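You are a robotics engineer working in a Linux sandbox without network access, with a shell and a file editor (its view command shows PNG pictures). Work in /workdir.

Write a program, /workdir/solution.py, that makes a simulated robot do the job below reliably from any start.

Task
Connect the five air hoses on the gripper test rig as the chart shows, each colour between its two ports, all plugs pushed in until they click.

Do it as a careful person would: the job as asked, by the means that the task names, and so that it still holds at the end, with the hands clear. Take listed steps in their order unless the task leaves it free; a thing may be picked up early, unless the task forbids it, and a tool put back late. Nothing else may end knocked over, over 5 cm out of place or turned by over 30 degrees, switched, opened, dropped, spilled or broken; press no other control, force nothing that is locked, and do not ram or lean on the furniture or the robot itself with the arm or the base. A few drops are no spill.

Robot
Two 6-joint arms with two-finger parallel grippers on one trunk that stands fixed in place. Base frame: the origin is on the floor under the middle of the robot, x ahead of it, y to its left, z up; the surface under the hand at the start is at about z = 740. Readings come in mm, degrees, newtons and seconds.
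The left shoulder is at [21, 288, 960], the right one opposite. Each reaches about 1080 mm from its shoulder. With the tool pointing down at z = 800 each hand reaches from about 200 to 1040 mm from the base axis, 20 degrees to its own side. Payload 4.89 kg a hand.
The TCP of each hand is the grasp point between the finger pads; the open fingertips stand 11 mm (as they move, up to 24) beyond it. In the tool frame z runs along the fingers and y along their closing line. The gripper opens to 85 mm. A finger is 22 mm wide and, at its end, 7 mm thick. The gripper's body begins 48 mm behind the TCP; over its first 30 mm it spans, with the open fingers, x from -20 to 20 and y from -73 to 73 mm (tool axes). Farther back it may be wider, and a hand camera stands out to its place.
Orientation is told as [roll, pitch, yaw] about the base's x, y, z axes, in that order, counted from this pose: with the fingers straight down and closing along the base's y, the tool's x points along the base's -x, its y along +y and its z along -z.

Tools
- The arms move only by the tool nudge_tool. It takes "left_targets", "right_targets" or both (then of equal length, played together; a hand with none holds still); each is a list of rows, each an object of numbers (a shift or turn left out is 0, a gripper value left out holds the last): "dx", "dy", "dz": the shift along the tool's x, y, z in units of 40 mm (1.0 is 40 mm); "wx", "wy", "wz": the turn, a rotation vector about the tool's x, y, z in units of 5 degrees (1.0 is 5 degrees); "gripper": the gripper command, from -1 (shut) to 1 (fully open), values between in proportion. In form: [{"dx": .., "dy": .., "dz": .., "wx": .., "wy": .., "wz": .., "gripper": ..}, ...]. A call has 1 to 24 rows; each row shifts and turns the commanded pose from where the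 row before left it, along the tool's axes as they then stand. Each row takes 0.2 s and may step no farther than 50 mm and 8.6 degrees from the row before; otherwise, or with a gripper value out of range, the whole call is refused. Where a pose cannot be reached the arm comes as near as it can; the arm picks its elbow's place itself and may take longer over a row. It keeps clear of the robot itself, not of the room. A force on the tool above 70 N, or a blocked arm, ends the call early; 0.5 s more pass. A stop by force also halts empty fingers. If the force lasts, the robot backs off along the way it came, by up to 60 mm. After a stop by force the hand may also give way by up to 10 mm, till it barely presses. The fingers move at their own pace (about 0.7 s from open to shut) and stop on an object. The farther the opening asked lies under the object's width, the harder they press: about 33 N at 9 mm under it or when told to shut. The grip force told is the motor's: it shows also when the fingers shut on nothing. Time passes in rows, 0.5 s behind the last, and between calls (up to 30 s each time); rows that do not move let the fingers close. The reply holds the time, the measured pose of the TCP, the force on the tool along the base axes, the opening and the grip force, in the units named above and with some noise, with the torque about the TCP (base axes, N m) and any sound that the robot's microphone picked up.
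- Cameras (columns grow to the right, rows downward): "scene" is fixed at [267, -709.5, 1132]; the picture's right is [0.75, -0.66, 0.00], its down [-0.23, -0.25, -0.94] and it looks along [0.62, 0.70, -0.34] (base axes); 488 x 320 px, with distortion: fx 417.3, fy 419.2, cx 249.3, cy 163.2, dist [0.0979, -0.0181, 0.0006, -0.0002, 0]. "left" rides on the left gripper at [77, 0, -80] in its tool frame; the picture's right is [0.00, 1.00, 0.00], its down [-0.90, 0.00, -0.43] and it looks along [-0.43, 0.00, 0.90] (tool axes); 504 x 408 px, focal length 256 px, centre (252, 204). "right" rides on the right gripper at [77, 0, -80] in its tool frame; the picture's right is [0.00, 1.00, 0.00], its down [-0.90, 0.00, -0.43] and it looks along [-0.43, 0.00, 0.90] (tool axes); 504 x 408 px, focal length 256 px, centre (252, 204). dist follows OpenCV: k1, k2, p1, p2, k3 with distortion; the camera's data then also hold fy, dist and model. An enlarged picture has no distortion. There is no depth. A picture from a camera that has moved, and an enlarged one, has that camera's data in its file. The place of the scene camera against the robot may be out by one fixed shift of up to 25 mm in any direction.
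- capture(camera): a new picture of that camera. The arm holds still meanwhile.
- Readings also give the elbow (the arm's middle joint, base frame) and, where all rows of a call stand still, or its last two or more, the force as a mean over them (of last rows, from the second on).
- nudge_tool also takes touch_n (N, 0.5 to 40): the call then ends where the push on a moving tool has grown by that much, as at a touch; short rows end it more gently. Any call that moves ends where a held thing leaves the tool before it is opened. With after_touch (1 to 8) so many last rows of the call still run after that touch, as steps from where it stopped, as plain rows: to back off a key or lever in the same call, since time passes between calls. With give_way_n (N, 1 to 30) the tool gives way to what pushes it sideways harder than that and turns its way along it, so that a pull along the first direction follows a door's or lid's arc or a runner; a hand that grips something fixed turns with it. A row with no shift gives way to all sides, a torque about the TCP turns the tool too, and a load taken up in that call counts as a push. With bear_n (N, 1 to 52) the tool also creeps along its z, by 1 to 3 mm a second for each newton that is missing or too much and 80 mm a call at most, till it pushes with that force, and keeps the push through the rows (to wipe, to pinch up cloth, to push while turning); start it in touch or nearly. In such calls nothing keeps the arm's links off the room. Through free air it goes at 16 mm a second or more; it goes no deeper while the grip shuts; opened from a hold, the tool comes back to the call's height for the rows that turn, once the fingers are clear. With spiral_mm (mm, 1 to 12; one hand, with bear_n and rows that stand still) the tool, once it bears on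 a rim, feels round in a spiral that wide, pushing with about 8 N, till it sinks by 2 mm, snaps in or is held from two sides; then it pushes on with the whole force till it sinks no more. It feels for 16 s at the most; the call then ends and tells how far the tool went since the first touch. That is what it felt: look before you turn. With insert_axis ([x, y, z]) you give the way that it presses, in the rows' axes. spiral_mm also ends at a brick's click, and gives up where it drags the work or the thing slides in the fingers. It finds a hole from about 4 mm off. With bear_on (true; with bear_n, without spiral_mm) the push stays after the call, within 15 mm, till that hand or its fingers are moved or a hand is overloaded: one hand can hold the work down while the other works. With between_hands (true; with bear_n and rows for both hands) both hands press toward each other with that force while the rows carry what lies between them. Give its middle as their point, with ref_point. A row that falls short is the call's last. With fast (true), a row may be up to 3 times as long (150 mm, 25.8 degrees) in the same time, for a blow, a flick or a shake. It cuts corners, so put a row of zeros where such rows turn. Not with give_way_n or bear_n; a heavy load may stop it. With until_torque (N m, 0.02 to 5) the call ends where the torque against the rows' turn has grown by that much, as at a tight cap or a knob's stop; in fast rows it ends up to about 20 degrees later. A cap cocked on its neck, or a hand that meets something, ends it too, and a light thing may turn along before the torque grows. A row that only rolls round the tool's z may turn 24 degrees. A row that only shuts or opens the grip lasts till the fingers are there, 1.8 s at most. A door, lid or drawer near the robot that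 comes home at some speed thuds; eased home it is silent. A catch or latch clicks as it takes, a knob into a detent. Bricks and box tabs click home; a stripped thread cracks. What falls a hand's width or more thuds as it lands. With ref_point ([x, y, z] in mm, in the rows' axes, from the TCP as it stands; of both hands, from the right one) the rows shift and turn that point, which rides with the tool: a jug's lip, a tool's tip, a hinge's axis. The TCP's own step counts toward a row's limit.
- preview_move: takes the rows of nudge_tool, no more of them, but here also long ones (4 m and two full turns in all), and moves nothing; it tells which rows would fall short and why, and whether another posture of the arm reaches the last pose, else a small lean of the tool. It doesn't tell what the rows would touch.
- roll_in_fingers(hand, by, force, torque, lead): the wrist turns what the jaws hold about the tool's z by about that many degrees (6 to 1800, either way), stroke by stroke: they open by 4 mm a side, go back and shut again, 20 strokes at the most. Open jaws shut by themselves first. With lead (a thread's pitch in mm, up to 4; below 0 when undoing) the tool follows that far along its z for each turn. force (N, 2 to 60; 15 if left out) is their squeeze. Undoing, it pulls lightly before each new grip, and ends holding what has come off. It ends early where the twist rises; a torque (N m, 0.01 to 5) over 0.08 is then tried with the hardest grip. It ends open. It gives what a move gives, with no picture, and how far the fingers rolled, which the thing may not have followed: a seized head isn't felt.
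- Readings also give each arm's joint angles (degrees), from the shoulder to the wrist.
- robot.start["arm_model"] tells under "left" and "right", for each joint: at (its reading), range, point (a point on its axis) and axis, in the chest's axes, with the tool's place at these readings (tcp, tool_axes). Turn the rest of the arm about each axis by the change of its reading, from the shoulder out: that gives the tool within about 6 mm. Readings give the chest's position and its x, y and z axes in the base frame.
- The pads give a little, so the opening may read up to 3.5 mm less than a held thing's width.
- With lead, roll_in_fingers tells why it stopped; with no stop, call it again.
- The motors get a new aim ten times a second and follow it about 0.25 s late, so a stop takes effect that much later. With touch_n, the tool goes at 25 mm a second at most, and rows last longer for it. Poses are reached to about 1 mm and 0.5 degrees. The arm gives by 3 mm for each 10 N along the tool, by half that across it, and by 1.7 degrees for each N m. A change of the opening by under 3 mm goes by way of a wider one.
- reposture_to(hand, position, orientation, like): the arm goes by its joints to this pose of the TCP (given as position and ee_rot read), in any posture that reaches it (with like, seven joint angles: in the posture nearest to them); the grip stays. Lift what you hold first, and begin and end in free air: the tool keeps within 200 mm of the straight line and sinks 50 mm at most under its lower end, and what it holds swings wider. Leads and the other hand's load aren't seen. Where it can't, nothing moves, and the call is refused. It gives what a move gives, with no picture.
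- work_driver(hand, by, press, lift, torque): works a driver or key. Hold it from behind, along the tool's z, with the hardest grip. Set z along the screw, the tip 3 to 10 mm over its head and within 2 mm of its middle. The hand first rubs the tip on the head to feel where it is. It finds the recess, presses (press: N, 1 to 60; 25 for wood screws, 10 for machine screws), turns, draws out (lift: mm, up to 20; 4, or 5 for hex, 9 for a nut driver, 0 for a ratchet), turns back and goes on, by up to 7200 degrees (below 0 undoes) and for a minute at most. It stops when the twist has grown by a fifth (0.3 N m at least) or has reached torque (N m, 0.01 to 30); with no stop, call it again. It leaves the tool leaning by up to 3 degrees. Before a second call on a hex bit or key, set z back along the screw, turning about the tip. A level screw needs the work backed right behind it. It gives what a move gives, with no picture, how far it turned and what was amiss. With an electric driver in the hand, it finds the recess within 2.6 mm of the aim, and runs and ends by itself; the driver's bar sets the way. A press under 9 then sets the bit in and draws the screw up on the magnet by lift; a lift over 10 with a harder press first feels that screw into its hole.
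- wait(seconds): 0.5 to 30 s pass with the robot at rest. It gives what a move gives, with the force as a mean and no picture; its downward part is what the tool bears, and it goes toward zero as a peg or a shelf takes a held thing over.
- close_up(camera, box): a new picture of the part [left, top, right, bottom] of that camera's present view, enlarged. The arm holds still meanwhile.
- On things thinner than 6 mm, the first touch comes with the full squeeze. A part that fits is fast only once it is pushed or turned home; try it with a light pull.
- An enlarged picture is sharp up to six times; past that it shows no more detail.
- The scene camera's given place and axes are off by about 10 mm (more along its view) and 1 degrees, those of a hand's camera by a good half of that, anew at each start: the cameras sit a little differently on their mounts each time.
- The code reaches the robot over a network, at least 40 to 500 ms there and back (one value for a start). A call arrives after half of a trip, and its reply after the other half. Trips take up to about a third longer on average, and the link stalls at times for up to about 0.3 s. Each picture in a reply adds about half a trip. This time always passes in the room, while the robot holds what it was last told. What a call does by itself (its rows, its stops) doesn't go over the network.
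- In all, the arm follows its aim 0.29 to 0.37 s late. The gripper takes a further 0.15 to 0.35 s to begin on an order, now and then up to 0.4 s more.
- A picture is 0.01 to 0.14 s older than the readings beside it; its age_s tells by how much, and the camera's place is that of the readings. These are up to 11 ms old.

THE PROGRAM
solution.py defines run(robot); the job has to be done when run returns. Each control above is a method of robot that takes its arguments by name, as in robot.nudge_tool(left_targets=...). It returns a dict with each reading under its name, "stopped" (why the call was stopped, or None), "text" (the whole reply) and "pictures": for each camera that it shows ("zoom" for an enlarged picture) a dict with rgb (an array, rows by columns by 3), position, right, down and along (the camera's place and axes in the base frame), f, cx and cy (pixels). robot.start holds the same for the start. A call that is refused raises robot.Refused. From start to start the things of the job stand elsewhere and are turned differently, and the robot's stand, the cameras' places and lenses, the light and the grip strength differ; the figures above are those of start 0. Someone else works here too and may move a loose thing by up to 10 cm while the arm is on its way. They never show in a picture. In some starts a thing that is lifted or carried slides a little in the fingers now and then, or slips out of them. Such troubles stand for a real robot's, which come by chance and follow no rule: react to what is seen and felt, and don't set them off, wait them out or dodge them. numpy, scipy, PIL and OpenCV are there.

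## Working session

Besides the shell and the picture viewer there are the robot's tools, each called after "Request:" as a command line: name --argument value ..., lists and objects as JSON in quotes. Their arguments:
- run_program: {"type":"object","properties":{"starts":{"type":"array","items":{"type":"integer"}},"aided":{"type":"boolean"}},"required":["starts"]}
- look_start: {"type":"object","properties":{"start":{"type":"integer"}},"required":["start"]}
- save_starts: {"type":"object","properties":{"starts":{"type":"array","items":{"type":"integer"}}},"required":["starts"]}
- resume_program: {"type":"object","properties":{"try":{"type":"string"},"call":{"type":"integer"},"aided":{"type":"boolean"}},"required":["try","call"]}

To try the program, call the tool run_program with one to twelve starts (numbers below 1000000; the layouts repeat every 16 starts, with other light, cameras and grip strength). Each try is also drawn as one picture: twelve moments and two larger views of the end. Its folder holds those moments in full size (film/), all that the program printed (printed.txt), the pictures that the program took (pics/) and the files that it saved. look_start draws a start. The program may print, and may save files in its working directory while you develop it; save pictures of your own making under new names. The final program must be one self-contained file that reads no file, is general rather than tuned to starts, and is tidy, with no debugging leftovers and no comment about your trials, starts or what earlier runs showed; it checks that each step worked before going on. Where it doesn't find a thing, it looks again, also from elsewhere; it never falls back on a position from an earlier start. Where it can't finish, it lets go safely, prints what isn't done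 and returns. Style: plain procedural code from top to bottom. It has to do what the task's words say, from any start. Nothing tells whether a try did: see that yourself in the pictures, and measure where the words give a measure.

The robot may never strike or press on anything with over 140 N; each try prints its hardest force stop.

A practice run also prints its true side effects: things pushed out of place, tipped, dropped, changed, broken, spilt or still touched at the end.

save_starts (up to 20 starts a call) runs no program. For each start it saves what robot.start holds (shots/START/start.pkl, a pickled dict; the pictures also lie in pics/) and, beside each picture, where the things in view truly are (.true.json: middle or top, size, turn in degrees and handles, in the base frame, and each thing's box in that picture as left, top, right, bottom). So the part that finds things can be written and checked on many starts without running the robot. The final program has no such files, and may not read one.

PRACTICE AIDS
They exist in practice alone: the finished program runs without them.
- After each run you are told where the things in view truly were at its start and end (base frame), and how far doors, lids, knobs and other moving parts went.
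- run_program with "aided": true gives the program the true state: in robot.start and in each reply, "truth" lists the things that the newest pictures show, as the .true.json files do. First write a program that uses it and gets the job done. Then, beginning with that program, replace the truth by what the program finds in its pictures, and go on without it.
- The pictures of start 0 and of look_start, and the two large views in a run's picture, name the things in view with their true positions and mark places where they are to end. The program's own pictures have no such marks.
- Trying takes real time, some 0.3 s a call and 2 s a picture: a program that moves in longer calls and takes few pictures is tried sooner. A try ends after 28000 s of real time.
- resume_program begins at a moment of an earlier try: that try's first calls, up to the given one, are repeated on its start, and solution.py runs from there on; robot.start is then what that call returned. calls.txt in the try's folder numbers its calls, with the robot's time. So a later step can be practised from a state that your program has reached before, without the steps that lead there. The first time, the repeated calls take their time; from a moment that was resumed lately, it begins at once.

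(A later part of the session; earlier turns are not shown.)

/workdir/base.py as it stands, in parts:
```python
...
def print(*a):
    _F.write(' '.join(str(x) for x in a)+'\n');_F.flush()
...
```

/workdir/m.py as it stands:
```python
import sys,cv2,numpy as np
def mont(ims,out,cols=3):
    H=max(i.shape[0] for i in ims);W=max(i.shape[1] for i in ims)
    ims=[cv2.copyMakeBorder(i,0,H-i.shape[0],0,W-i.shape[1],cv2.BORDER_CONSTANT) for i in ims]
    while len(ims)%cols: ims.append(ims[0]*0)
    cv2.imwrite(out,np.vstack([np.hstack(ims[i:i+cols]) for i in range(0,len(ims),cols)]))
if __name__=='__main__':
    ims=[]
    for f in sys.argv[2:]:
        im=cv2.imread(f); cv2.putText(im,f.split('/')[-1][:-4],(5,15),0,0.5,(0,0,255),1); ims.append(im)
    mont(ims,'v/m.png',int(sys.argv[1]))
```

View /workdir/v/m.png

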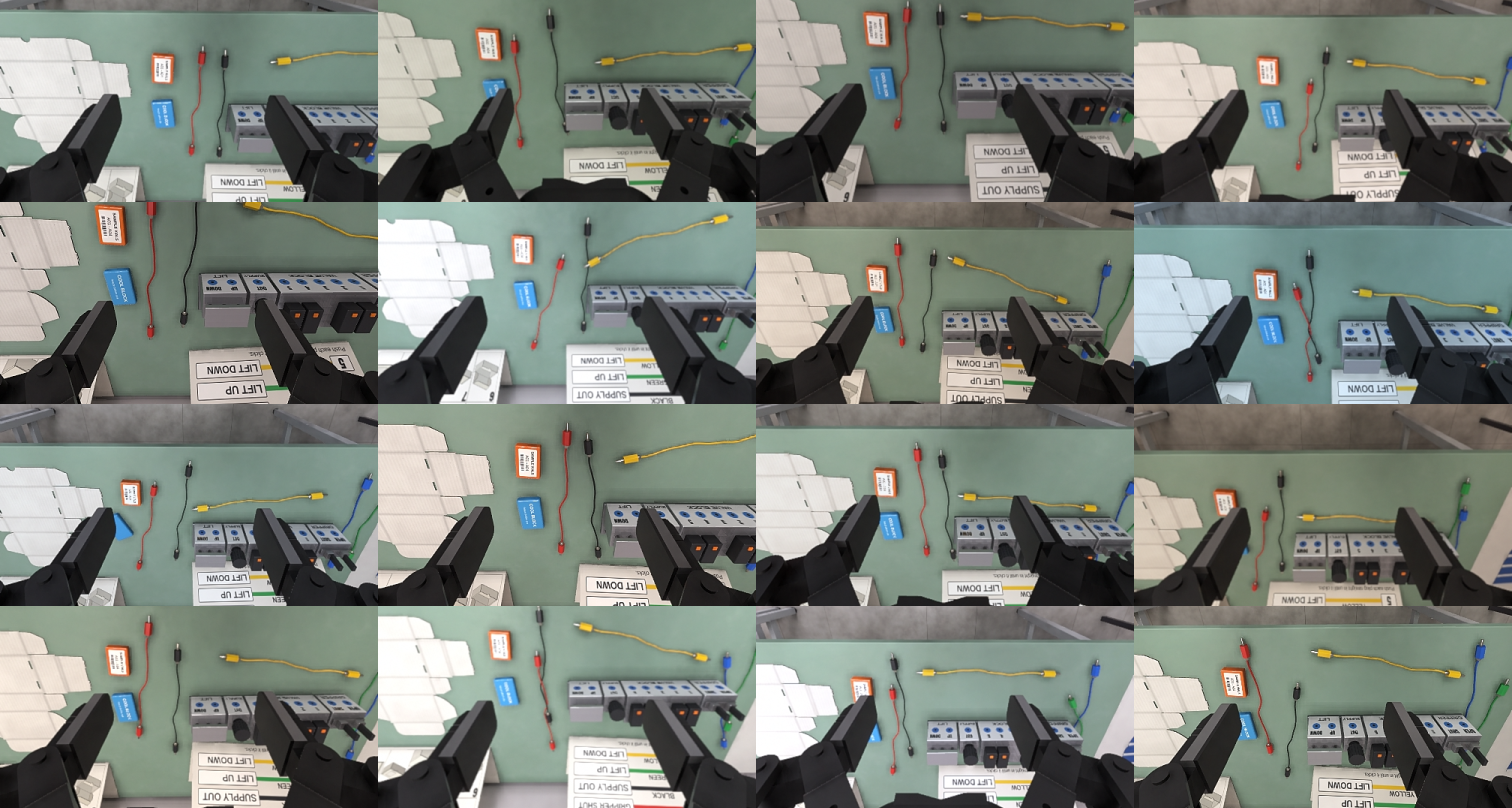

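```bash
mkdir -p /workdir/src; cd /workdir/src; cat > a_head.py <<'E'
"""Connect the five air hoses of the gripper test rig as its chart shows.

Lengths are in mm, angles in degrees, forces in newtons. A tool pose is
[x, y, z, roll, pitch, yaw]. A plug pose has the same form: the middle of its
hexagon, with its own x along the stem. The rig's frame has its origin in valve
port 3, x into the ports, y to the left and z up.
"""
import cv2
import numpy as np
from scipy.optimize import least_squares, minimize
from scipy.spatial.transform import Rotation

# The chart, and where the ports lie along the rig's face.
CHART = {
    "yellow": ("VALVE 5", "LIFT DOWN"),
    "green": ("VALVE 4", "LIFT UP"),
    "black": ("VALVE 3", "SUPPLY OUT"),
    "blue": ("VALVE 1", "GRIPPER OPEN"),
    "red": ("VALVE 2", "GRIPPER SHUT"),
}
PORTS = {
    "GRIPPER OPEN": 154.0, "GRIPPER SHUT": 116.0,
    "VALVE 1": 68.0, "VALVE 2": 34.0, "VALVE 3": 0.0, "VALVE 4": -34.0, "VALVE 5": -68.0,
    "SUPPLY OUT": -120.0, "LIFT UP": -171.0, "LIFT DOWN": -209.0,
}
PORT_Y = np.array(list(PORTS.values()))
PORT_HEIGHT = 44.5
RING_RADIUS = 9.0
RIG_BOXES = (((0, 75), (-235, 180), (-45, 75)), ((-4, 95), (-255, 200), (-45, -36)))
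BENCH_Z = 740.0

# A plug along its own x, and the hose between two plugs.
HEX_RADIUS, HEX_HALF, LYING_HEIGHT = 8.8, 14.0, 7.7
STEM_RADIUS, STEM_END, CONE_END = 3.0, 29.0, -22.0
HOSE_RADIUS, HOSE_LENGTH = 2.2, 272.0

# Colours as log(red / green), log(blue / green), counted from the mat's own.
TINTS = {"yellow": (0.34, -1.14), "green": (-0.72, -0.50), "blue": (-0.37, 0.72), "red": (1.25, 0.01)}
GREY = np.array([0.13, 0.10])

# The robot.
SIDE = {"left": 1, "right": -1}
TOOL_DOWN = np.diag([-1.0, 1.0, -1.0])
WRIST_BACK, WRIST_ASIDE, WRIST_LINK, ARM_LENGTH, WRIST_TURN = 242.0, 134.0, 100.0, 817.0, 167.0
LEAN = -10.0
WIDE, READY, SHUT = 85.0, 30.0, 5.5

state = {}


E
cat > b_move.py <<'E'
# ---------------------------------------------------------------- geometry

def wrap(angle):
    return (angle + 180.0) % 360.0 - 180.0


def ramp(value, zero, one):
    return np.clip((value - zero) / (one - zero), 0.0, 1.0)


def turn(roll, pitch, yaw):
    return Rotation.from_euler("xyz", [roll, pitch, yaw], degrees=True).as_matrix()


def heading(yaw):
    return np.array([np.cos(np.radians(yaw)), np.sin(np.radians(yaw)), 0.0])


def tool_axes(pose):
    return turn(*pose[3:]) @ TOOL_DOWN


def from_tool(pose, points):
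    return pose[:3] + np.asarray(points, float) @ tool_axes(pose).T


def shifted(pose, shift):
    return np.r_[pose[:3] + shift, pose[3:]]


def corners(xs, ys, zs):
    return np.array([[x, y, z] for x in xs for y in ys for z in zs], float)


def from_rig(hand, points):
    rig = state["rig"][hand]
    return rig[:3] + np.asarray(points, float) @ turn(0, 0, rig[3]).T


def to_rig(hand, points):
    rig = state["rig"][hand]
    return (np.asarray(points, float) - rig[:3]) @ turn(0, 0, rig[3])


def rig_pose(hand, point, roll=0.0, pitch=0.0, yaw=0.0):
    return np.r_[from_rig(hand, point), roll, pitch, yaw + state["rig"][hand][3]]


def bench_z(hand):
    return state["rig"][hand][2] - PORT_HEIGHT


def finger_length(opening):
    """How far the fingertips stand beyond the TCP."""
    return 24.0 - 13.0 * ((opening - 12.0) / 73.0) ** 2


def arm_layout(hand, pose):
    """The bearing of the arm's plane and the reach that is to spare at a pose."""
    along = tool_axes(pose)[:, 2]
    wrist = pose[:3] - WRIST_BACK * along - state["shoulder"][hand]
    aside = np.arcsin(min(1.0, WRIST_ASIDE / np.hypot(wrist[0], wrist[1])))
    bearing = np.degrees(np.arctan2(wrist[1], wrist[0]) + SIDE[hand] * aside)
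    link = np.cross(along, heading(bearing + 90))
    joint = wrist - WRIST_LINK * link / np.linalg.norm(link)
    return bearing, ARM_LENGTH - np.hypot(joint @ heading(bearing), joint[2])


def spare_reach(hand, pose):
    return arm_layout(hand, pose)[1]


def unwound(hand, pose, limit=WRIST_TURN):
    """The pose with its yaw told, and kept, within the wrist's travel."""
    bearing = arm_layout(hand, pose)[0]
    return np.r_[pose[:5], bearing + np.clip(wrap(pose[5] - bearing), -limit, limit)]


def within_reach(hand, pose):
    """The pose, drawn level toward the shoulder until the arm reaches it."""
    inward = (state["shoulder"][hand] - pose[:3]) * [1, 1, 0]
    for _ in range(80):
        if spare_reach(hand, pose) > 15:
            break
        pose = shifted(pose, 5 * inward / np.linalg.norm(inward))
    return pose


# ---------------------------------------------------------------- moving

def tool_pose(hand):
    return np.r_[state["readings"][hand + "_position"], state["readings"][hand + "_ee_rot"]]


def opening(hand):
    return state["readings"][hand + "_opening"]


def force(hand):
    return np.array(state["readings"][hand + "_wrist_force"])


def play(robot, hand, rows, **options):
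    """Run rows of any number; gives the last reply."""
    for first in range(0, len(rows), 24):
        reply = robot.nudge_tool(**{hand + "_targets": rows[first:first + 24]}, **options)
        state["readings"] = reply
        if reply["stopped"]:
            break
    return reply


def row_between(start, end):
    axes = tool_axes(start)
    shift = axes.T @ (end[:3] - start[:3]) / 40.0
    twist = Rotation.from_matrix(axes.T @ tool_axes(end)).as_rotvec(degrees=True) / 5.0
    return dict(zip(("dx", "dy", "dz", "wx", "wy", "wz"), np.round(np.r_[shift, twist], 6).tolist()))


def move(robot, hand, goal, grip=None, step=45.0, eased=False, **options):
    """Go straight to a pose, by at most `step` a row; tells whether nothing stopped the arm."""
    start = unwound(hand, tool_pose(hand), 180.0)
    way = unwound(hand, goal) - start
    length = max(np.linalg.norm(way[:3]) / step, np.abs(way[3:]).sum() / 8.0, 1.0)
    shares = np.linspace(0, 1, 1 + int(np.ceil(length * (1.5 if eased else 1.0))))
    if eased:
        shares = shares ** 2 * (3 - 2 * shares)
    rows = [row_between(start + a * way, start + b * way) for a, b in zip(shares, shares[1:])]
    if grip is not None:
        rows[0]["gripper"] = grip / 42.5 - 1
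    return not play(robot, hand, rows, **options)["stopped"]


def slide(robot, hand, shift, step=45.0, **options):
    """Shift the tool without turning it; gives the reply."""
    count = max(1, int(np.ceil(np.linalg.norm(shift) / step)))
    pose = tool_pose(hand)
    return play(robot, hand, [row_between(pose, shifted(pose, np.divide(shift, count)))] * count, **options)


def settle(robot, hand, position, tolerance):
    """Take out what a long move has left of the way to a position."""
    for _ in range(4):
        miss = position - tool_pose(hand)[:3]
        if np.abs(miss).max() < tolerance:
            break
        slide(robot, hand, miss - np.clip(0.4 * miss, -0.5, 0.5))


def set_grip(robot, hand, width):
    play(robot, hand, [{"gripper": width / 42.5 - 1}, {"dx": 0.0}, {"dx": 0.0}])


def park(robot, hand):
    goal = np.r_[state["shoulder"][hand] + [440, 80 * SIDE[hand] - 60, 110], 0, 0, 0]
    if np.linalg.norm(goal[:3] - tool_pose(hand)[:3]) > 20:
        move(robot, hand, goal)


def other(hand):
    return "left" if hand == "right" else "right"


E
cat > c_see.py <<'E'
# ---------------------------------------------------------------- pictures

def place_camera(view, mount):
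    """Set a view's camera pose from the told one and the error of the camera's mount."""
    view["place"] = view["told place"] + view["told axes"] @ mount[:3]
    view["axes"] = view["told axes"] @ Rotation.from_rotvec(mount[3:], degrees=True).as_matrix()


def project(view, points):
    local = (points - view["place"]) @ view["axes"]
    return local[..., :2] / np.maximum(local[..., 2:], 5.0) * view["f"] + view["centre"]


def cast(view, pixels, point, normal=(0.0, 0.0, 1.0)):
    """Where the rays through pixels meet a plane."""
    flat = (np.asarray(pixels, float) - view["centre"]) / view["f"]
    rays = flat @ view["axes"][:, :2].T + view["axes"][:, 2]
    return view["place"] + rays * ((point - view["place"]) @ normal / (rays @ normal))[..., None]


def sample(view, layer, points):
    """A layer's values at points of the room; NaN where they are out of sight."""
    u, v = np.moveaxis(np.round(project(view, points)).astype(int), -1, 0)
    rows, columns = layer.shape
    inside = (u >= 0) & (u < columns) & (v >= 0) & (v < rows)
    u, v = u.clip(0, columns - 1), v.clip(0, rows - 1)
    return np.where(inside & (view["clear"][v, u] > 0), layer[v, u], np.nan)


def fill_hull(canvas, pixels, value):
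    hull = cv2.convexHull(np.round(pixels * 16).astype(np.int32))
    cv2.fillConvexPoly(canvas, hull, value, cv2.LINE_8, 4)


def mask_fingers(view, pose, width):
    """Mark the part of the picture that the hand's own fingers leave clear."""
    view["clear"] = np.ones(view["rgb"].shape[:2], np.float32)
    half, tip = width / 2, finger_length(width)
    pad = corners((-11.5, 11.5), (half - 0.5, half + 8), (tip - 38, tip + 0.5))
    back = np.r_[corners((-9, 9), (half + 7, half + 16), (tip - 4,)),
                 corners((-20, 20), (half, half + 30), (tip - 36, -50))]
    for part in (pad, back, pad * [1, -1, 1], back * [1, -1, 1]):
        fill_hull(view["clear"], project(view, from_tool(pose, part)), 0)


def sort_colours(view, hand):
    """Add layers that tell how much each pixel is of a hose's colour, of metal or of the mat."""
    logs = np.log(cv2.GaussianBlur(view["rgb"].astype(np.float32), (0, 0), 0.8) + 10)
    tint = logs[..., [0, 2]] - logs[..., 1:2]
    if hand not in state["mat"]:
        ahead = corners(range(620, 900, 10), range(-350, 200, 10), (BENCH_Z,))
        state["mat"][hand] = np.array([np.nanmedian(sample(view, tint[..., i], ahead)) for i in (0, 1)])
    distance = np.linalg.norm(tint - state["mat"][hand], axis=2) + 1 - view["clear"]
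    on_mat = distance <= max(0.05, np.percentile(distance, 5))
    tint = tint - np.median(tint[on_mat], axis=0)
    light = logs[..., 1] - np.median(logs[..., 1][on_mat])
    for colour, full in TINTS.items():
        share = tint @ np.float32(full) / np.dot(full, full)
        off_hue = wrap(np.degrees(np.arctan2(tint[..., 1], tint[..., 0]) - np.arctan2(full[1], full[0])))
        view[colour] = np.float32(ramp(share, 0.35, 0.6) * ramp(np.abs(off_hue), 25, 16))
    smooth = cv2.GaussianBlur(tint, (0, 0), 1.0)
    greyness = smooth @ GREY / (GREY @ GREY)
    plain = ramp(np.linalg.norm(smooth - GREY, axis=2), 0.35, 0.2)
    view["black"] = np.float32(ramp(-light, 0.35, 0.7) * plain * ramp(greyness, 0.1, 0.4))
    view["metal"] = np.float32(ramp(greyness, 0.25, 0.6) * plain * ramp(-light, 0.9, 0.5))
    view["mat"] = np.float32(np.linalg.norm(smooth, axis=2) < 0.075) * (light > -0.8)
    view["ring"] = tint[..., 1] - tint[..., 0]


def make_view(picture, hand, pose, width):
    view = {
        "rgb": np.asarray(picture["rgb"]),
        "f": picture["f"],
        "centre": np.array([picture["cx"], picture["cy"]]) - 0.5,
        "told place": np.array(picture["position"], float),
        "told axes": np.column_stack([picture["right"], picture["down"], picture["along"]]),
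    }
    place_camera(view, state["mount"][hand])
    mask_fingers(view, pose, width)
    sort_colours(view, hand)
    return view


def look(robot, hand, box=None):
    """Take a picture with a hand's camera, or an enlarged part of one."""
    if box is None:
        picture = robot.capture(camera=hand)["pictures"][hand]
    else:
        picture = robot.close_up(camera=hand, box=list(box))["pictures"]["zoom"]
    return make_view(picture, hand, tool_pose(hand), opening(hand))


# ---------------------------------------------------------------- finding the rig

def find_rings(view):
    """Outlines, of 16 pixels each, of the blue ellipses that have a hole."""
    blue = cv2.resize(view["ring"], None, fx=4, fy=4, interpolation=cv2.INTER_CUBIC)
    outlines = cv2.findContours(np.uint8(blue > 0.5), cv2.RETR_EXTERNAL, cv2.CHAIN_APPROX_NONE)[0]
    rings = []
    for outline in outlines:
        if not 50 < len(outline) < 900:
            continue
        middle, size, angle = cv2.fitEllipse(outline)
        points = outline[:, 0].astype(float)
        radii = np.linalg.norm((points - middle) @ turn(0, 0, angle)[:2, :2] * 2 / size, axis=1)
        if not (radii.std() < 0.045 and abs(radii.mean() - 1) < 0.05):
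            continue
        middle = points.mean(axis=0)
        band = np.int32(middle + 0.7 * (points - middle))
        if blue[int(middle[1]), int(middle[0])] < np.median(blue[band[:, 1], band[:, 0]]) + 0.25:
            rings.append((points[np.arange(16) * len(points) // 16] + 0.5) / 4 - 0.5)
    return rings


def match_port_row(view, rings):
    """A first rig pose [x, y, z, yaw] from rings that lie as the ports do, or None."""
    if len(rings) < 7:
        return None
    level = BENCH_Z + PORT_HEIGHT
    spots = cast(view, [ring.mean(axis=0) for ring in rings], np.array([0, 0, level]))[:, :2]
    best, best_score = None, 0.0
    for a, b in zip(*np.triu_indices(len(PORT_Y), 4)):
        for first in spots:
            for second in spots:
                left = (first - second) / (PORT_Y[a] - PORT_Y[b])
                if left[1] < 0.6 or abs(np.linalg.norm(left) - 1) > 0.12:
                    continue
                row = first + np.outer(PORT_Y - PORT_Y[a], left)
                misses = np.linalg.norm(row[:, None] - spots, axis=2).min(axis=1)
                score = ramp(misses, 7, 0).sum()
                if (misses < 5).sum() >= 7 and score > best_score:
                    yaw = np.degrees(np.arctan2(-left[0], left[1]))
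                    best, best_score = np.r_[first - PORT_Y[a] * left, level, yaw], score
    return best


def fit_rig(hand, views):
    """Fit the rig's pose and the camera's mount to the rings in views; gives rings used and their miss."""
    rig = state["rig"][hand]
    matches = []
    for view in views:
        place_camera(view, state["mount"][hand])
        for ring in view["rings"]:
            spot = to_rig(hand, cast(view, ring.mean(axis=0), rig[:3], heading(rig[3])))
            port_y = PORT_Y[np.argmin(np.abs(PORT_Y - spot[1]))]
            if np.hypot(spot[1] - port_y, spot[2]) < 15:
                matches.append((view, ring, port_y))

    def misses(x):
        for view in views:
            place_camera(view, x[4:10])
        normal, left = heading(x[3]), heading(x[3] + 90)
        radii = [np.linalg.norm(cast(view, ring, x[:3], normal) - x[:3] - port_y * left, axis=1) - x[10]
                 for view, ring, port_y in matches]
        expected = np.r_[x[4:7] / 4.0, x[7:10] / 0.6, (x[2] - BENCH_Z - PORT_HEIGHT) / 15.0]
        return np.concatenate(radii + [0.5 * expected])

    fit = least_squares(misses, np.r_[rig, state["mount"][hand], RING_RADIUS], loss="soft_l1", f_scale=0.5)
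    state["rig"][hand], state["mount"][hand] = fit.x[:4], fit.x[4:10]
    return len(matches), np.median(np.abs(fit.fun))


def find_rig(robot, hand):
    """Find the row of ports, then view it from several sides to measure it and the camera's mount."""
    park(robot, other(hand))
    for x, y, z in ((660, -90, 940), (690, -190, 940), (690, 10, 940), (590, -90, 930), (740, -90, 950)):
        move(robot, hand, within_reach(hand, np.array([x, y, z, 0, -28, 0.0])), grip=WIDE)
        view = look(robot, hand)
        view["rings"] = find_rings(view)
        state["rig"][hand] = match_port_row(view, view["rings"])
        if state["rig"][hand] is not None:
            break
    else:
        return False
    views = [view]
    fit_rig(hand, views)
    middle = from_rig(hand, [0, 90 * SIDE[hand] - 25, 0])
    sides = ((0, -25, 0, 230), (0, -30, 35, 240), (25, -35, 0, 230), (-25, -35, 0, 230), (0, -30, -35, 240),
             (0, -15, 0, 260), (15, -20, 20, 280), (-15, -20, -20, 280))
    for roll, pitch, yaw, distance in sides:
        pose = rig_pose(hand, [0, 0, 0], roll, pitch, yaw)
        sight = np.array([77, 0, -80]) + distance * np.array([-0.40, 0, 0.92])
        pose[:3] = middle - tool_axes(pose) @ sight
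        move(robot, hand, within_reach(hand, pose))
        state["readings"] = robot.wait(seconds=0.5)
        views.append(look(robot, hand))
        views[-1]["rings"] = find_rings(views[-1])
        count, miss = fit_rig(hand, views)
        if len(views) > 5 and count >= 30 and miss < 0.5:
            break
    move(robot, hand, survey_pose(hand))
    return count >= 20 and miss < 0.8


def survey_pose(hand, shift=(0, 0, 0)):
    return within_reach(hand, rig_pose(hand, np.add([-125, 190 * SIDE[hand] - 30, 275], shift)))


def begin(robot):
    start = robot.start
    chest = np.array(start["chest position"], float)
    state.update(
        readings=start,
        shoulder={hand: chest + start["arm_model"][hand]["point"][0] for hand in SIDE},
        mount={hand: np.zeros(6) for hand in SIDE},
        rig={}, mat={}, seated={},
    )


E
cat > z_debug.py <<'E'


import pickle as _pk, time as _tm
_F=open('out.txt','w'); _T0=_tm.time(); _N=[0]
np.set_printoptions(suppress=True,precision=1,linewidth=200)
def log(*a):
    _F.write(f"[{state['readings']['t']:.0f}/{_N[0]}] "+' '.join(f'{x:.2f}' if isinstance(x,float) else str(x) for x in a)+'\n');_F.flush()
_V=[];_TR=[None]
_mv=make_view
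def make_view(picture,hand,pose,width):
    import copy,inspect
    v=_mv(picture,hand,pose,width)
    tag=inspect.stack()[2].function
    v['n']=len(_V);_V.append(0)
    st=copy.deepcopy({k:x for k,x in state.items() if k not in('views',)})
    with open('views.pkl','ab') as f: _pk.dump(dict(picture=picture,hand=hand,pose=pose,width=width,tag=tag,state=st,truth=_TR[0],call=_N[0]),f)
    return v
class _R:
    def __init__(s,r): s.r=r; s.start=r.start; s.Refused=r.Refused
    def __getattr__(s,k):
        def f(**kw):
            r=getattr(s.r,k)(**kw); _N[0]+=1
            if 'truth' in r: _TR[0]=r['truth']
            if k=='nudge_tool':
                ex=[l[:150] for l in r['text'].split('\n') if not l.startswith(('left_','right_','chest','t:','left j','right j')) and 'as much as was asked' not in l]
                if ex: log('   !',ex)
            return r
        return f
def truth(colour):
    return [np.array(t['centre']) for t in _TR[0] or [] if colour in t['name'] and 'plug' in t['name']]
_run=run
def run(robot):
    try: _run(_R(robot))
    finally: log('END real',_tm.time()-_T0,'cpu',_tm.process_time())
E
cd ..; cat src/a_head.py src/b_move.py src/c_see.py > lib.py; cat > t1.py <<'E'
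from lib import *
import pickle
np.set_printoptions(suppress=True,precision=1,linewidth=200)
class R: pass
for s in range(16):
    R.start=d=pickle.load(open(f'shots/{s}/start.pkl','rb')); begin(R)
    out=[]
    for h in SIDE:
        v=make_view(d['pictures'][h],h,tool_pose(h),85)
        r=find_rings(v)
        if r: out+=list(cast(v,[x.mean(0) for x in r],np.array([0,0,784.5])))
    out=np.array(out); out=out[np.argsort(out[:,1])]
    print(s,len(out),out[0],out[-1])
E
python3 t1.py
```

```text
0 5 [ 837.9 -291.4  784.5] [839.7  29.4 784.5]
1 6 [ 831.5 -289.2  784.5] [836.7  71.6 784.5]
2 3 [ 827.2 -298.3  784.5] [848.3  75.1 784.5]
3 6 [ 831.4 -348.3  784.5] [848.1  15.7 784.5]
4 6 [ 839.5 -296.2  784.5] [840.6  63.4 784.5]
5 3 [835.7  30.1 784.5] [836.7 115.6 784.5]
6 4 [ 842.1 -298.2  784.5] [843.1  64.  784.5]
7 6 [ 834.7 -245.8  784.5] [830.4 125.9 784.5]
8 7 [ 846.9 -294.4  784.5] [844.8  74.2 784.5]
9 5 [ 842.3 -293.   784.5] [841.7  64.  784.5]
10 4 [ 831.2 -342.4  784.5] [855.3  16.5 784.5]
11 7 [ 851.2 -296.2  784.5] [835.5 -14.1 784.5]
12 7 [ 828.8 -299.1  784.5] [841.1  66.6 784.5]
13 3 [ 834.6 -147.7  784.5] [838.2  68.7 784.5]
14 8 [ 835.1 -349.6  784.5] [831.   23.7 784.5]
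15 9 [ 829.6 -252.6  784.5] [833.  119.4 784.5]
```

```bash
cd /workdir/src; cat > d_plug.py <<'E'
# ---------------------------------------------------------------- finding plugs

def lathe(profile, count):
    angles = np.arange(count) * 2 * np.pi / count
    return np.array([[x, r * np.cos(a), r * np.sin(a)] for x, r in profile for a in angles])


BODY, METAL, HOSE = 1, 2, 3
PLUG_PARTS = (
    (METAL, 21.0, lathe([(HEX_HALF, STEM_RADIUS), (STEM_END - 1.5, STEM_RADIUS), (STEM_END, 1.8)], 10)),
    (BODY, 0.0, lathe([(-HEX_HALF, HEX_RADIUS), (HEX_HALF, HEX_RADIUS)], 6)),
    (METAL, -18.0, lathe([(-HEX_HALF, 5.0), (-HEX_HALF - 3, 5.0), (CONE_END, 3.0)], 10)),
    (HOSE, -27.0, lathe([(CONE_END, HOSE_RADIUS), (CONE_END - 10, HOSE_RADIUS)], 8)),
)


def from_plug(plug, points):
    return plug[:3] + np.asarray(points, float) @ turn(*plug[3:]).T


def draw_plug(view, plug, margin=2):
    """Which part of a plug each pixel would show, and the window of the picture that holds them."""
    axes = turn(*plug[3:])
    camera_x = (view["place"] - plug[:3]) @ axes[:, 0]
    parts = sorted(PLUG_PARTS, key=lambda part: -abs(part[1] - camera_x))
    outlines = [project(view, plug[:3] + points @ axes.T) for _, _, points in parts]
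    pixels, size = np.vstack(outlines), np.array(view["clear"].shape[::-1])
    low = np.clip(pixels.min(axis=0) - margin, 0, size - 1).astype(int)
    high = np.clip(pixels.max(axis=0) + margin + 1, low + 1, size).astype(int)
    canvas = np.zeros((high - low)[::-1], np.uint8)
    for part, outline in zip(parts, outlines):
        fill_hull(canvas, outline - low, part[0])
    return canvas, np.s_[low[1]:high[1], low[0]:high[0]]


def plug_score(view, colour, plug):
    """How well a plug at this pose explains a picture, as a count of pixels."""
    if (colour, "gain") not in view:
        crossing = np.max([view[name] for name in CHART if name != colour], axis=0)
        coloured = (2 * view[colour] - 1 + 0.8 * crossing) * view["clear"]
        bare = (2 * view["metal"] - 1 + 0.8 * crossing) * view["clear"]
        view[colour, "gain"] = {BODY: coloured, METAL: 0.7 * bare, HOSE: 0.7 * coloured}
    canvas, window = draw_plug(view, plug)
    return sum(gain[window][canvas == part].sum() for part, gain in view[colour, "gain"].items())


def plug_likeness(view, colour, plug):
    """Near 1 where the hexagon is filled with the colour and its surroundings are not."""
    width = max(2, int(5 * view["f"] / np.linalg.norm(plug[:3] - view["place"])))
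    canvas, window = draw_plug(view, plug, width)
    clear, seen = view["clear"][window] > 0, view[colour][window]
    body = (canvas == BODY) & clear
    around = (cv2.dilate(canvas, np.ones((2 * width + 1,) * 2, np.uint8)) > 0) & (canvas == 0) & clear
    if body.sum() < 6 * width ** 2 or not around.any():
        return 0.0
    return seen[body].mean() - seen[around].mean()


def fit_plug(views, colour, start, freedoms, stiffness=0.0, effort=250):
    """Fit a plug to views, moving it along `freedoms` (rows of typical pose changes); gives pose and score."""
    freedoms = np.array(freedoms, float)
    areas = [500 * (view["f"] / np.linalg.norm(start[:3] - view["place"])) ** 2 for view in views]

    def cost(x):
        scores = [plug_score(view, colour, start + x @ freedoms) / area for view, area in zip(views, areas)]
        return np.sum(stiffness * x ** 2) - np.mean(scores)

    x = np.zeros(len(freedoms))
    for size in (1.0, -0.4):
        simplex = np.vstack([x, x + size * np.eye(len(x))])
        options = {"initial_simplex": simplex, "maxfev": effort, "xatol": 0.03, "fatol": 1e-3}
        fit = minimize(cost, x, method="Nelder-Mead", options=options)
        x = fit.x
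    return start + x @ freedoms, -fit.fun


def lying_plugs(view, hand, colour):
    """Poses of the plugs of one colour that a view shows lying on the bench."""
    level = np.array([0, 0, bench_z(hand) + LYING_HEIGHT])
    mask = np.uint8(view[colour] * view["clear"] > 0.5)
    fixed = [corners(*box) for box in RIG_BOXES]
    fixed += [corners((-30, 0), (PORTS[port] - 10, PORTS[port] + 10), (-10, 10)) for port in state["seated"]]
    for box in fixed:
        fill_hull(mask, project(view, from_rig(hand, box)), 0)
    thickness = cv2.distanceTransform(cv2.morphologyEx(mask, cv2.MORPH_CLOSE, np.ones((3, 3))), cv2.DIST_L2, 5)
    v, u = np.nonzero((thickness >= cv2.dilate(thickness, np.ones((7, 7)))) & (thickness > 2))
    spots = cast(view, np.c_[u, v], level)
    radii = thickness[v, u] * ((spots - view["place"]) @ view["axes"][:, 2]) / view["f"]
    plugs, tried = [], []
    for index in np.argsort(-radii):
        spot = spots[index]
        if not 4.5 < radii[index] < 13 or any(np.linalg.norm(spot - done) < 16 for done in tried):
            continue
        tried.append(spot)
        starts = [np.r_[spot, 0, 0, yaw] for yaw in range(-180, 180, 15)]
        start = max(starts, key=lambda pose: plug_score(view, colour, pose))
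        freedoms = np.diag([4, 4, 0, 0, 0, 12])[[0, 1, 5]]
        fits = [fit_plug([view], colour, start + [0, 0, 0, 0, 0, flip], freedoms, effort=70) for flip in (0, 180)]
        plug, score = max(fits, key=lambda fit: fit[1])
        if score > 0.4 and plug_likeness(view, colour, plug) > 0.55:
            if all(np.linalg.norm(plug[:3] - found[:3]) > 12 for found in plugs):
                plugs.append(plug)
                tried.append(plug[:3])
    return plugs


E
cat > x_exp.py <<'E'
HOVER_BOX=(126,110,378,314)
HOLD_BOX=(168,180,336,316)
def grasp_pose(hand, plug):
    pose = np.r_[plug[:3] - 2.5 * heading(plug[5]), 0, LEAN, plug[5]]
    pose = unwound(hand, pose)
    return unwound(hand, shifted(pose, -18.6 * tool_axes(pose)[:, 2]))
def survey(robot):
    out=[]
    for hand in SIDE:
        move(robot,hand,survey_pose(hand),grip=WIDE)
        v=look(robot,hand,(84,0,420,272))
        for c in CHART:
            for p in lying_plugs(v,hand,c):
                out.append((c,p)); t=truth(c)
                log(hand,c,p,min([x-from_plug(p,[3.5,0,0]) for x in t],key=np.linalg.norm) if t else None)
    return out
def pick(robot,hand,c,plug):
    park(robot,other(hand))
    g=grasp_pose(hand,plug); log('reach',spare_reach(hand,g))
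    move(robot,hand,shifted(g,[0,0,130]),grip=60)
    move(robot,hand,shifted(g,[0,0,45]))
    v=look(robot,hand,HOVER_BOX)
    plug=min(lying_plugs(v,hand,c),key=lambda p:np.linalg.norm(p[:3]-plug[:3])); log('hover',plug)
    g=grasp_pose(hand,plug)
    move(robot,hand,shifted(g,[0,0,20]),grip=READY)
    settle(robot,hand,g[:3]+[0,0,20],1.0)
    slide(robot,hand,g[:3]-tool_pose(hand)[:3],4,touch_n=10)
    log('down',tool_pose(hand)-g,force(hand))
    set_grip(robot,hand,SHUT)
    log('shut',tool_pose(hand)-g,force(hand),opening(hand),state['readings'][hand+'_finger_force'])
    look(robot,hand,HOLD_BOX)
    slide(robot,hand,[0,0,50],20)
    look(robot,hand,HOLD_BOX)
def hold_pose(hand,pt,yaw=0):
    p=rig_pose(hand,pt,0,LEAN,yaw)
    return shifted(p,-19.5*tool_axes(p)[:,2]-2.5*heading(p[5]))
def insert(robot,hand,c,port):
    y=PORTS[port]
    move(robot,hand,hold_pose(hand,[-70,y,20]),step=25,eased=True)
    look(robot,hand,HOLD_BOX)
    p=tool_pose(hand); log('inhand',[(t-p[:3])@tool_axes(p) for t in truth(c)],opening(hand))
    g=hold_pose(hand,[-34,y,0]); move(robot,hand,g); settle(robot,hand,g[:3],0.6)
    look(robot,hand,HOLD_BOX)
    n=heading(g[5])
    r=slide(robot,hand,n*28,2,touch_n=22)
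    log('push',to_rig(hand,tool_pose(hand)[:3]),force(hand),r['stopped'],r.get('heard'))
    r=slide(robot,hand,-n*10,.6,touch_n=6)
    log('pull',to_rig(hand,tool_pose(hand)[:3]),force(hand),r['stopped'])
    set_grip(robot,hand,22)
    slide(robot,hand,[-8,0,60],25)
    state['seated'][port]=c
    move(robot,hand,survey_pose(hand),grip=WIDE)
def lay(robot,hand,c,E,a):
    u=heading(a); E=np.array(E,float)
    p=tool_pose(hand); p[2]=bench_z(hand)+370
    move(robot,hand,within_reach(hand,p),step=25,eased=True)
    robot.capture(camera='scene'); log('up',tool_pose(hand),truth(c))
    move(robot,hand,within_reach(hand,hold_pose(hand,E+u*280+[0,0,305],a+180)),step=25,eased=True)
    robot.capture(camera='scene'); log('over',tool_pose(hand),truth(c))
    for s,z in ((270,255),(190,190),(95,110),(0,20)):
        move(robot,hand,within_reach(hand,hold_pose(hand,E+u*s+[0,0,z],a+180)),step=20,eased=True)
        robot.capture(camera='scene'); log('lay',tool_pose(hand),truth(c))
def run(robot):
    begin(robot)
    for hand in SIDE:
        log(find_rig(robot,hand),state['rig'][hand],state['mount'][hand])
    for hand,c,key,port,a in (('right','yellow',lambda p:p[1],'LIFT DOWN',110),('right','yellow',None,'VALVE 5',None),
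            ('right','black',lambda p:p[0],'SUPPLY OUT',110),('left','black',None,'VALVE 3',None),
            ('left','blue',lambda p:p[0],'GRIPPER OPEN',-113),('left','blue',None,'VALVE 1',None),
            ('right','red',lambda p:p[0],'VALVE 2',-113),('left','red',None,'GRIPPER SHUT',None),
            ('left','green',lambda p:p[0],'VALVE 4',113),('right','green',None,'LIFT UP',None)):
        ps=[p for k,p in survey(robot) if k==c]
        pick(robot,hand,c,min(ps,key=key or (lambda p:0)))
        if a: lay(robot,hand,c,[-75,PORTS[port],0],a)
        else: move(robot,hand,hold_pose(hand,[-120,PORTS[port],50]),step=25,eased=True)
        insert(robot,hand,c,port)
        robot.capture(camera='scene')
    survey(robot)
E
cd ..; cat src/[a-d]_*.py > lib.py; cat lib.py src/x_exp.py src/z_debug.py > solution.py; cat > t1.py <<'E'
from lib import *
import pickle,json,time
np.set_printoptions(suppress=True,precision=0,linewidth=200)
class R: pass
for s in [0,5,7,13]:
    R.start=d=pickle.load(open(f'shots/{s}/start.pkl','rb')); begin(R)
    for h in SIDE:
        t0=time.time()
        state['rig'][h]=np.array([837,-35 if s in(5,7) else -85,784.5,0])
        v=make_view(d['pictures'][h],h,tool_pose(h),85)
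        T=json.load(open(f'shots/{s}/pics/000_{h}.true.json'))['things']
        print(s,h,end=' ')
        for c in CHART:
            for p in lying_plugs(v,h,c):
                print(c,p[[0,1,5]],round(min([np.linalg.norm(t['centre']-from_plug(p,[3.5,0,0])) for t in T if c in t['name']]+[999])),end=';')
        print(round(time.time()-t0,1))
E
python3 t1.py
```

```text
0 left green [ 686.  190. -178.] 3;black [1332.  505.  -96.] 886;black [1353.  249.  293.] 664;blue [1054.  357.  -96.] 221;blue [1045.  133. -180.] 4;blue [1008.  353.  -99.] 219;blue [1007.  370.  114.] 243;blue [963. 348. -77.] 226;blue [ 734.  127. -181.] 2;2.5
0 right yellow [ 711. -201.  -85.] 4;black [1298. -602. -110.] 387;black [1017. -328.    4.] 5;black [ 710. -337. -179.] 4;red [1010. -415.  180.] 10;red [ 700. -390. -183.] 4;0.7
5 left yellow [655.  27. 103.] 3;green [ 764.  214. -185.] 3;black [1111.  414.  -91.] 695;black [1094.  408.  -89.] 686;black [1074.  399.  -90.] 674;black [1058.  391.  -90.] 665;black [1042.  385.  -90.] 657;black [1027.  379.  -90.] 650;black [1012.  374.  -90.] 645;black [992. 365. -90.] 636;black [1171.  439.  -75.] 732;black [1182.  447.  -63.] 743;blue [ 674.  153. -174.] 3;blue [965. 223.  29.] 6;2.3
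5 right yellow [ 764. -257.  302.] 3;yellow [653.  31. 105.] 3;black [ 675. -279. -178.] 4;red [ 772. -347.  163.] 4;red [1067. -437.  162.] 10;0.3
7 left black [629. 289. 177.] 627;black [ 575.  235. -125.] 576;blue [1036.  407.  -91.] 174;blue [949. 246.  26.] 14;blue [ 660.  188. -180.] 5;blue [990. 402. -94.] 156;2.3
7 right yellow [800.  90.  77.] 5;yellow [ 752. -212. -100.] 2;green [1234.  -37.  -97.] 297;black [1237. -184.  117.] 287;black [1238. -196.   89.] 283;black [ 671. -336. -178.] 2;black [ 786. -142.  171.] 198;red [ 753. -366. -168.] 3;1.2
13 left green [ 699.  157. -177.] 3;black [ 650.  232. -186.] 615;black [834. 302. 177.] 686;black [1066.  387.  -74.] 765;blue [1046.  349.  -62.] 159;blue [ 785.   96. -161.] 2;blue [1073.  189.   17.] 6;2.9
13 right yellow [ 684. -271. -105.] 6;yellow [ 765.   28. -106.] 8;black [ 966. -373.    5.] 4;blue [ 780.  105. -161.] 9;red [1083. -368.   18.] 5;red [ 776. -394. -177.] 3;0.8
```

Request:
run_program --starts '[0]' --aided true

```text
start 0: the program crashed; ended at 172 s after 114 calls; force stops 0; side effects: none; picture: runs/008_start0/film.png
truly, at the start (base frame, mm): blue air hose middle [887.0, 130.0, 743.0]; blue hose plug middle [729.0, 128.0, 748.0], turned 133.0 degrees; blue hose plug middle [1045.0, 133.0, 748.0], turned 109.0 degrees; red air hose middle [857.0, -404.0, 743.0]; red hose plug middle [699.0, -393.0, 748.0], turned 107.0 degrees; red hose plug middle [1016.0, -414.0, 748.0], turned 111.0 degrees; black air hose middle [866.0, -335.0, 743.0]; black hose plug middle [708.0, -340.0, 748.0], turned 117.0 degrees; black hose plug middle [1025.0, -330.0, 748.0], turned 109.0 degrees; green air hose middle [839.0, 191.0, 743.0]; green hose plug middle [680.0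, 192.0, 748.0], turned 115.0 degrees; green hose plug middle [997.0, 190.0, 748.0], turned 107.0 degrees; yellow air hose middle [692.0, -51.0, 743.0]; yellow hose plug middle [673.0, 106.0, 748.0], turned 21.0 degrees; yellow hose plug middle [711.0, -209.0, 748.0], turned 48.0 degrees; vial case middle [732.0, -485.0, 749.0], turned -4.0 degrees
truly, at the end (base frame, mm): blue air hose middle [887.0, 130.0, 743.0]; blue hose plug middle [729.0, 128.0, 748.0], turned 133.0 degrees; blue hose plug middle [1045.0, 133.0, 748.0], turned 109.0 degrees; red air hose middle [857.0, -404.0, 743.0]; red hose plug middle [699.0, -393.0, 748.0], turned 107.0 degrees; red hose plug middle [1016.0, -414.0, 748.0], turned 111.0 degrees; black air hose middle [866.0, -335.0, 743.0]; black hose plug middle [708.0, -340.0, 748.0], turned 117.0 degrees; black hose plug middle [1025.0, -330.0, 748.0], turned 109.0 degrees; green air hose middle [839.0, 191.0, 743.0]; green hose plug middle [680.0, 192.0, 748.0], turned 115.0 degrees; green hose plug middle [997.0, 190.0, 748.0], turned 107.0 degrees; yellow air hose middle [750.0, -229.0, 763.0]; yellow hose plug middle [827.0, -153.0, 785.0], turned -3.0 degrees; yellow hose plug middle [827.0, -294.0, 785.0], turned 177.0 degrees; vial case middle [732.0, -485.0, 749.0], turned -4.0 degrees
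truly, parts that move: white mailer left front ear turns from 90 (shut) to 0 (open) degrees: -0 at the start, -0 to -0 on the way, -0 at the end
Traceback (most recent call last):
  File "solution.py", line 639, in run
    try: _run(_R(robot))
         ~~~~^^^^^^^^^^^
  File "solution.py", line 601, in run
    pick(robot,hand,c,min(ps,key=key or (lambda p:0)))
    ~~~~^^^^^^^^^^^^^^^^^^^^^^^^^^^^^^^^^^^^^^^^^^^^^^
  File "solution.py", line 551, in pick
    plug=min(lying_plugs(v,hand,c),key=lambda p:np.linalg.norm(p[:3]-plug[:3])); log('hover',plug)
ValueError: min() iterable argument is empty
```

```bash
cd /workdir; d=$(ls -d runs/* | tail -1); grep -v -E '\] (left|right) ' $d/out.txt | sed 's/(.* hand): the force.*tool got//; s/array//g' | head -150
```

```text
[25/19] True [836.7 -84.2 784.1   0.1] [ 3.1  1.3 -0.8  0.5 -0.1 -0.2]
[53/38] True [836.6 -85.1 784.    0. ] [-2.7  0.4  3.6  0.   0.  -0.4]
[60/43] reach 232.23
[65/46] hover [ 710.6 -204.1  747.2    0.     0.   -83.7]
[70/49] down [ 0.4 -0.7  0.3  0.4  0.1 -0.2] [ 0.  -0.7 -1.3]
[71/50] shut [ 0.4 -0.7  0.4  0.4  0.1 -0.2] [-0.4  0.4  0.4] 17.70 32.50
[78/55] up [ 712.  -198.3 1110.4    0.4   -9.9  -83.9] [([ 721., -146.,  817.]), ([ 713., -208., 1092.])]
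[81/57] over [ 662.7  -26.9 1107.7   -0.1   -9.9  -69.8] [([649.,  -7., 814.]), ([ 666.,  -36., 1089.])]
[83/59] lay [ 667.1  -35.2 1059.3    0.    -9.9  -69.8] [([641.,  32., 766.]), ([ 670.,  -44., 1041.])]
[85/61] lay [ 692.7 -108.2  992.6    0.   -10.2  -69.9] [([642.,  38., 764.]), ([ 696., -118.,  974.])]
[88/63] lay [ 728.4 -200.8  913.2    0.   -10.2  -70.3] [([643.,  43., 749.]), ([ 732., -210.,  895.])]
[91/65] lay [ 759.7 -288.5  823.3    0.3   -9.8  -70. ] [([660.,  -8., 748.]), ([ 763., -298.,  805.])]
[95/67] inhand [([116.3, 238.6,  55.8]), ([-6.8,  0.5, 19.6])] 17.70
[98/71]    ! ['heard: snap']
[102/71] push [ -18.7 -208.7   19.9] [-16.9   1.3   4.4] None snap
[105/72] pull [ -19.  -208.7   19.5] [0.8 0.6 1.9] stopped in row 14 
[118/81] reach 245.37
[123/84] hover [664.6 -72.6 747.2   0.    0.  100.8]
[129/88] down [ 0.9  0.9  0.  -0.1  0.   0.2] [0.3 0.2 0.2]
[130/89] shut [ 1.   0.9  0.3 -0.1  0.   0.2] [-0.2 -0.8  1.7] 17.70 33.10
[138/95] inhand [([-6.2, -0.4, 19.4]), ([ -58.6, -140.4,   49.3])] 17.70
[143/101]    ! ['heard: snap']
[147/101] push [-18.6 -68.   19.2] [-17.2  -0.1   5.3] None snap
[150/102] pull [-19.  -68.1  18.8] [-0.6  0.8  0.7] stopped in row 14 
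[165/111] reach 221.83
[171/114] END real 231.12 cpu 5.85
```

```bash
cd /workdir; cat > vw.py <<'E'
import pickle,sys,glob,numpy as np,cv2
import lib
from lib import *
from m import mont
np.set_printoptions(suppress=True,precision=1,linewidth=200)
def load(run):
    d=glob.glob(f'runs/{run}')[0]; out=[]
    with open(d+'/views.pkl','rb') as f:
        while True:
            try: out.append(pickle.load(f))
            except Exception: return out
def mk(e):
    import copy
    state.clear(); state.update(copy.deepcopy(e['state']))
    return make_view(e['picture'],e['hand'],e['pose'],e['width'])
def bgr(v,t=''):
    im=np.ascontiguousarray(v['rgb'][...,::-1]).copy(); cv2.putText(im,str(t),(4,16),0,.55,(0,0,255),2); return im
COL=dict(yellow=(0,255,255),green=(0,255,0),blue=(255,0,0),red=(0,0,255),black=(255,0,255),metal=(160,160,160),mat=(0,50,0))
def layers(v):
    return np.uint8(np.clip(sum(v[k][...,None]*np.array(c) for k,c in COL.items())*(0.4+0.6*v['clear'][...,None]),0,255))
def outline(im,v,p,col=(255,255,255)):
    c,w=draw_plug(v,p); e=cv2.morphologyEx(c,cv2.MORPH_GRADIENT,np.ones((2,2)))>0; im[w][e]=col
if __name__=='__main__':
    L=load(sys.argv[1])
    if len(sys.argv)==2: print([(i,e['tag'],e['call']) for i,e in enumerate(L)]); sys.exit()
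    ims=[]
    for a in sys.argv[2:]:
        v=mk(L[int(a.rstrip('L'))]); ims.append(layers(v) if a.endswith('L') else bgr(v,a))
    mont(ims,'v/m.png',min(3,len(ims)))
E
python3 vw.py '008*'; python3 vw.py '008*' 19 20 27 -1 -1L 27L 17 17L 18
```

```text
[(0, 'find_rig', 3), (1, 'find_rig', 6), (2, 'find_rig', 9), (3, 'find_rig', 12), (4, 'find_rig', 15), (5, 'find_rig', 18), (6, 'find_rig', 22), (7, 'find_rig', 25), (8, 'find_rig', 28), (9, 'find_rig', 31), (10, 'find_rig', 34), (11, 'find_rig', 37), (12, 'survey', 40), (13, 'survey', 42), (14, 'pick', 46), (15, 'pick', 51), (16, 'pick', 53), (17, 'insert', 67), (18, 'insert', 70), (19, 'survey', 78), (20, 'survey', 80), (21, 'pick', 84), (22, 'pick', 90), (23, 'pick', 92), (24, 'insert', 95), (25, 'insert', 100), (26, 'survey', 108), (27, 'survey', 110), (28, 'pick', 114)]
```

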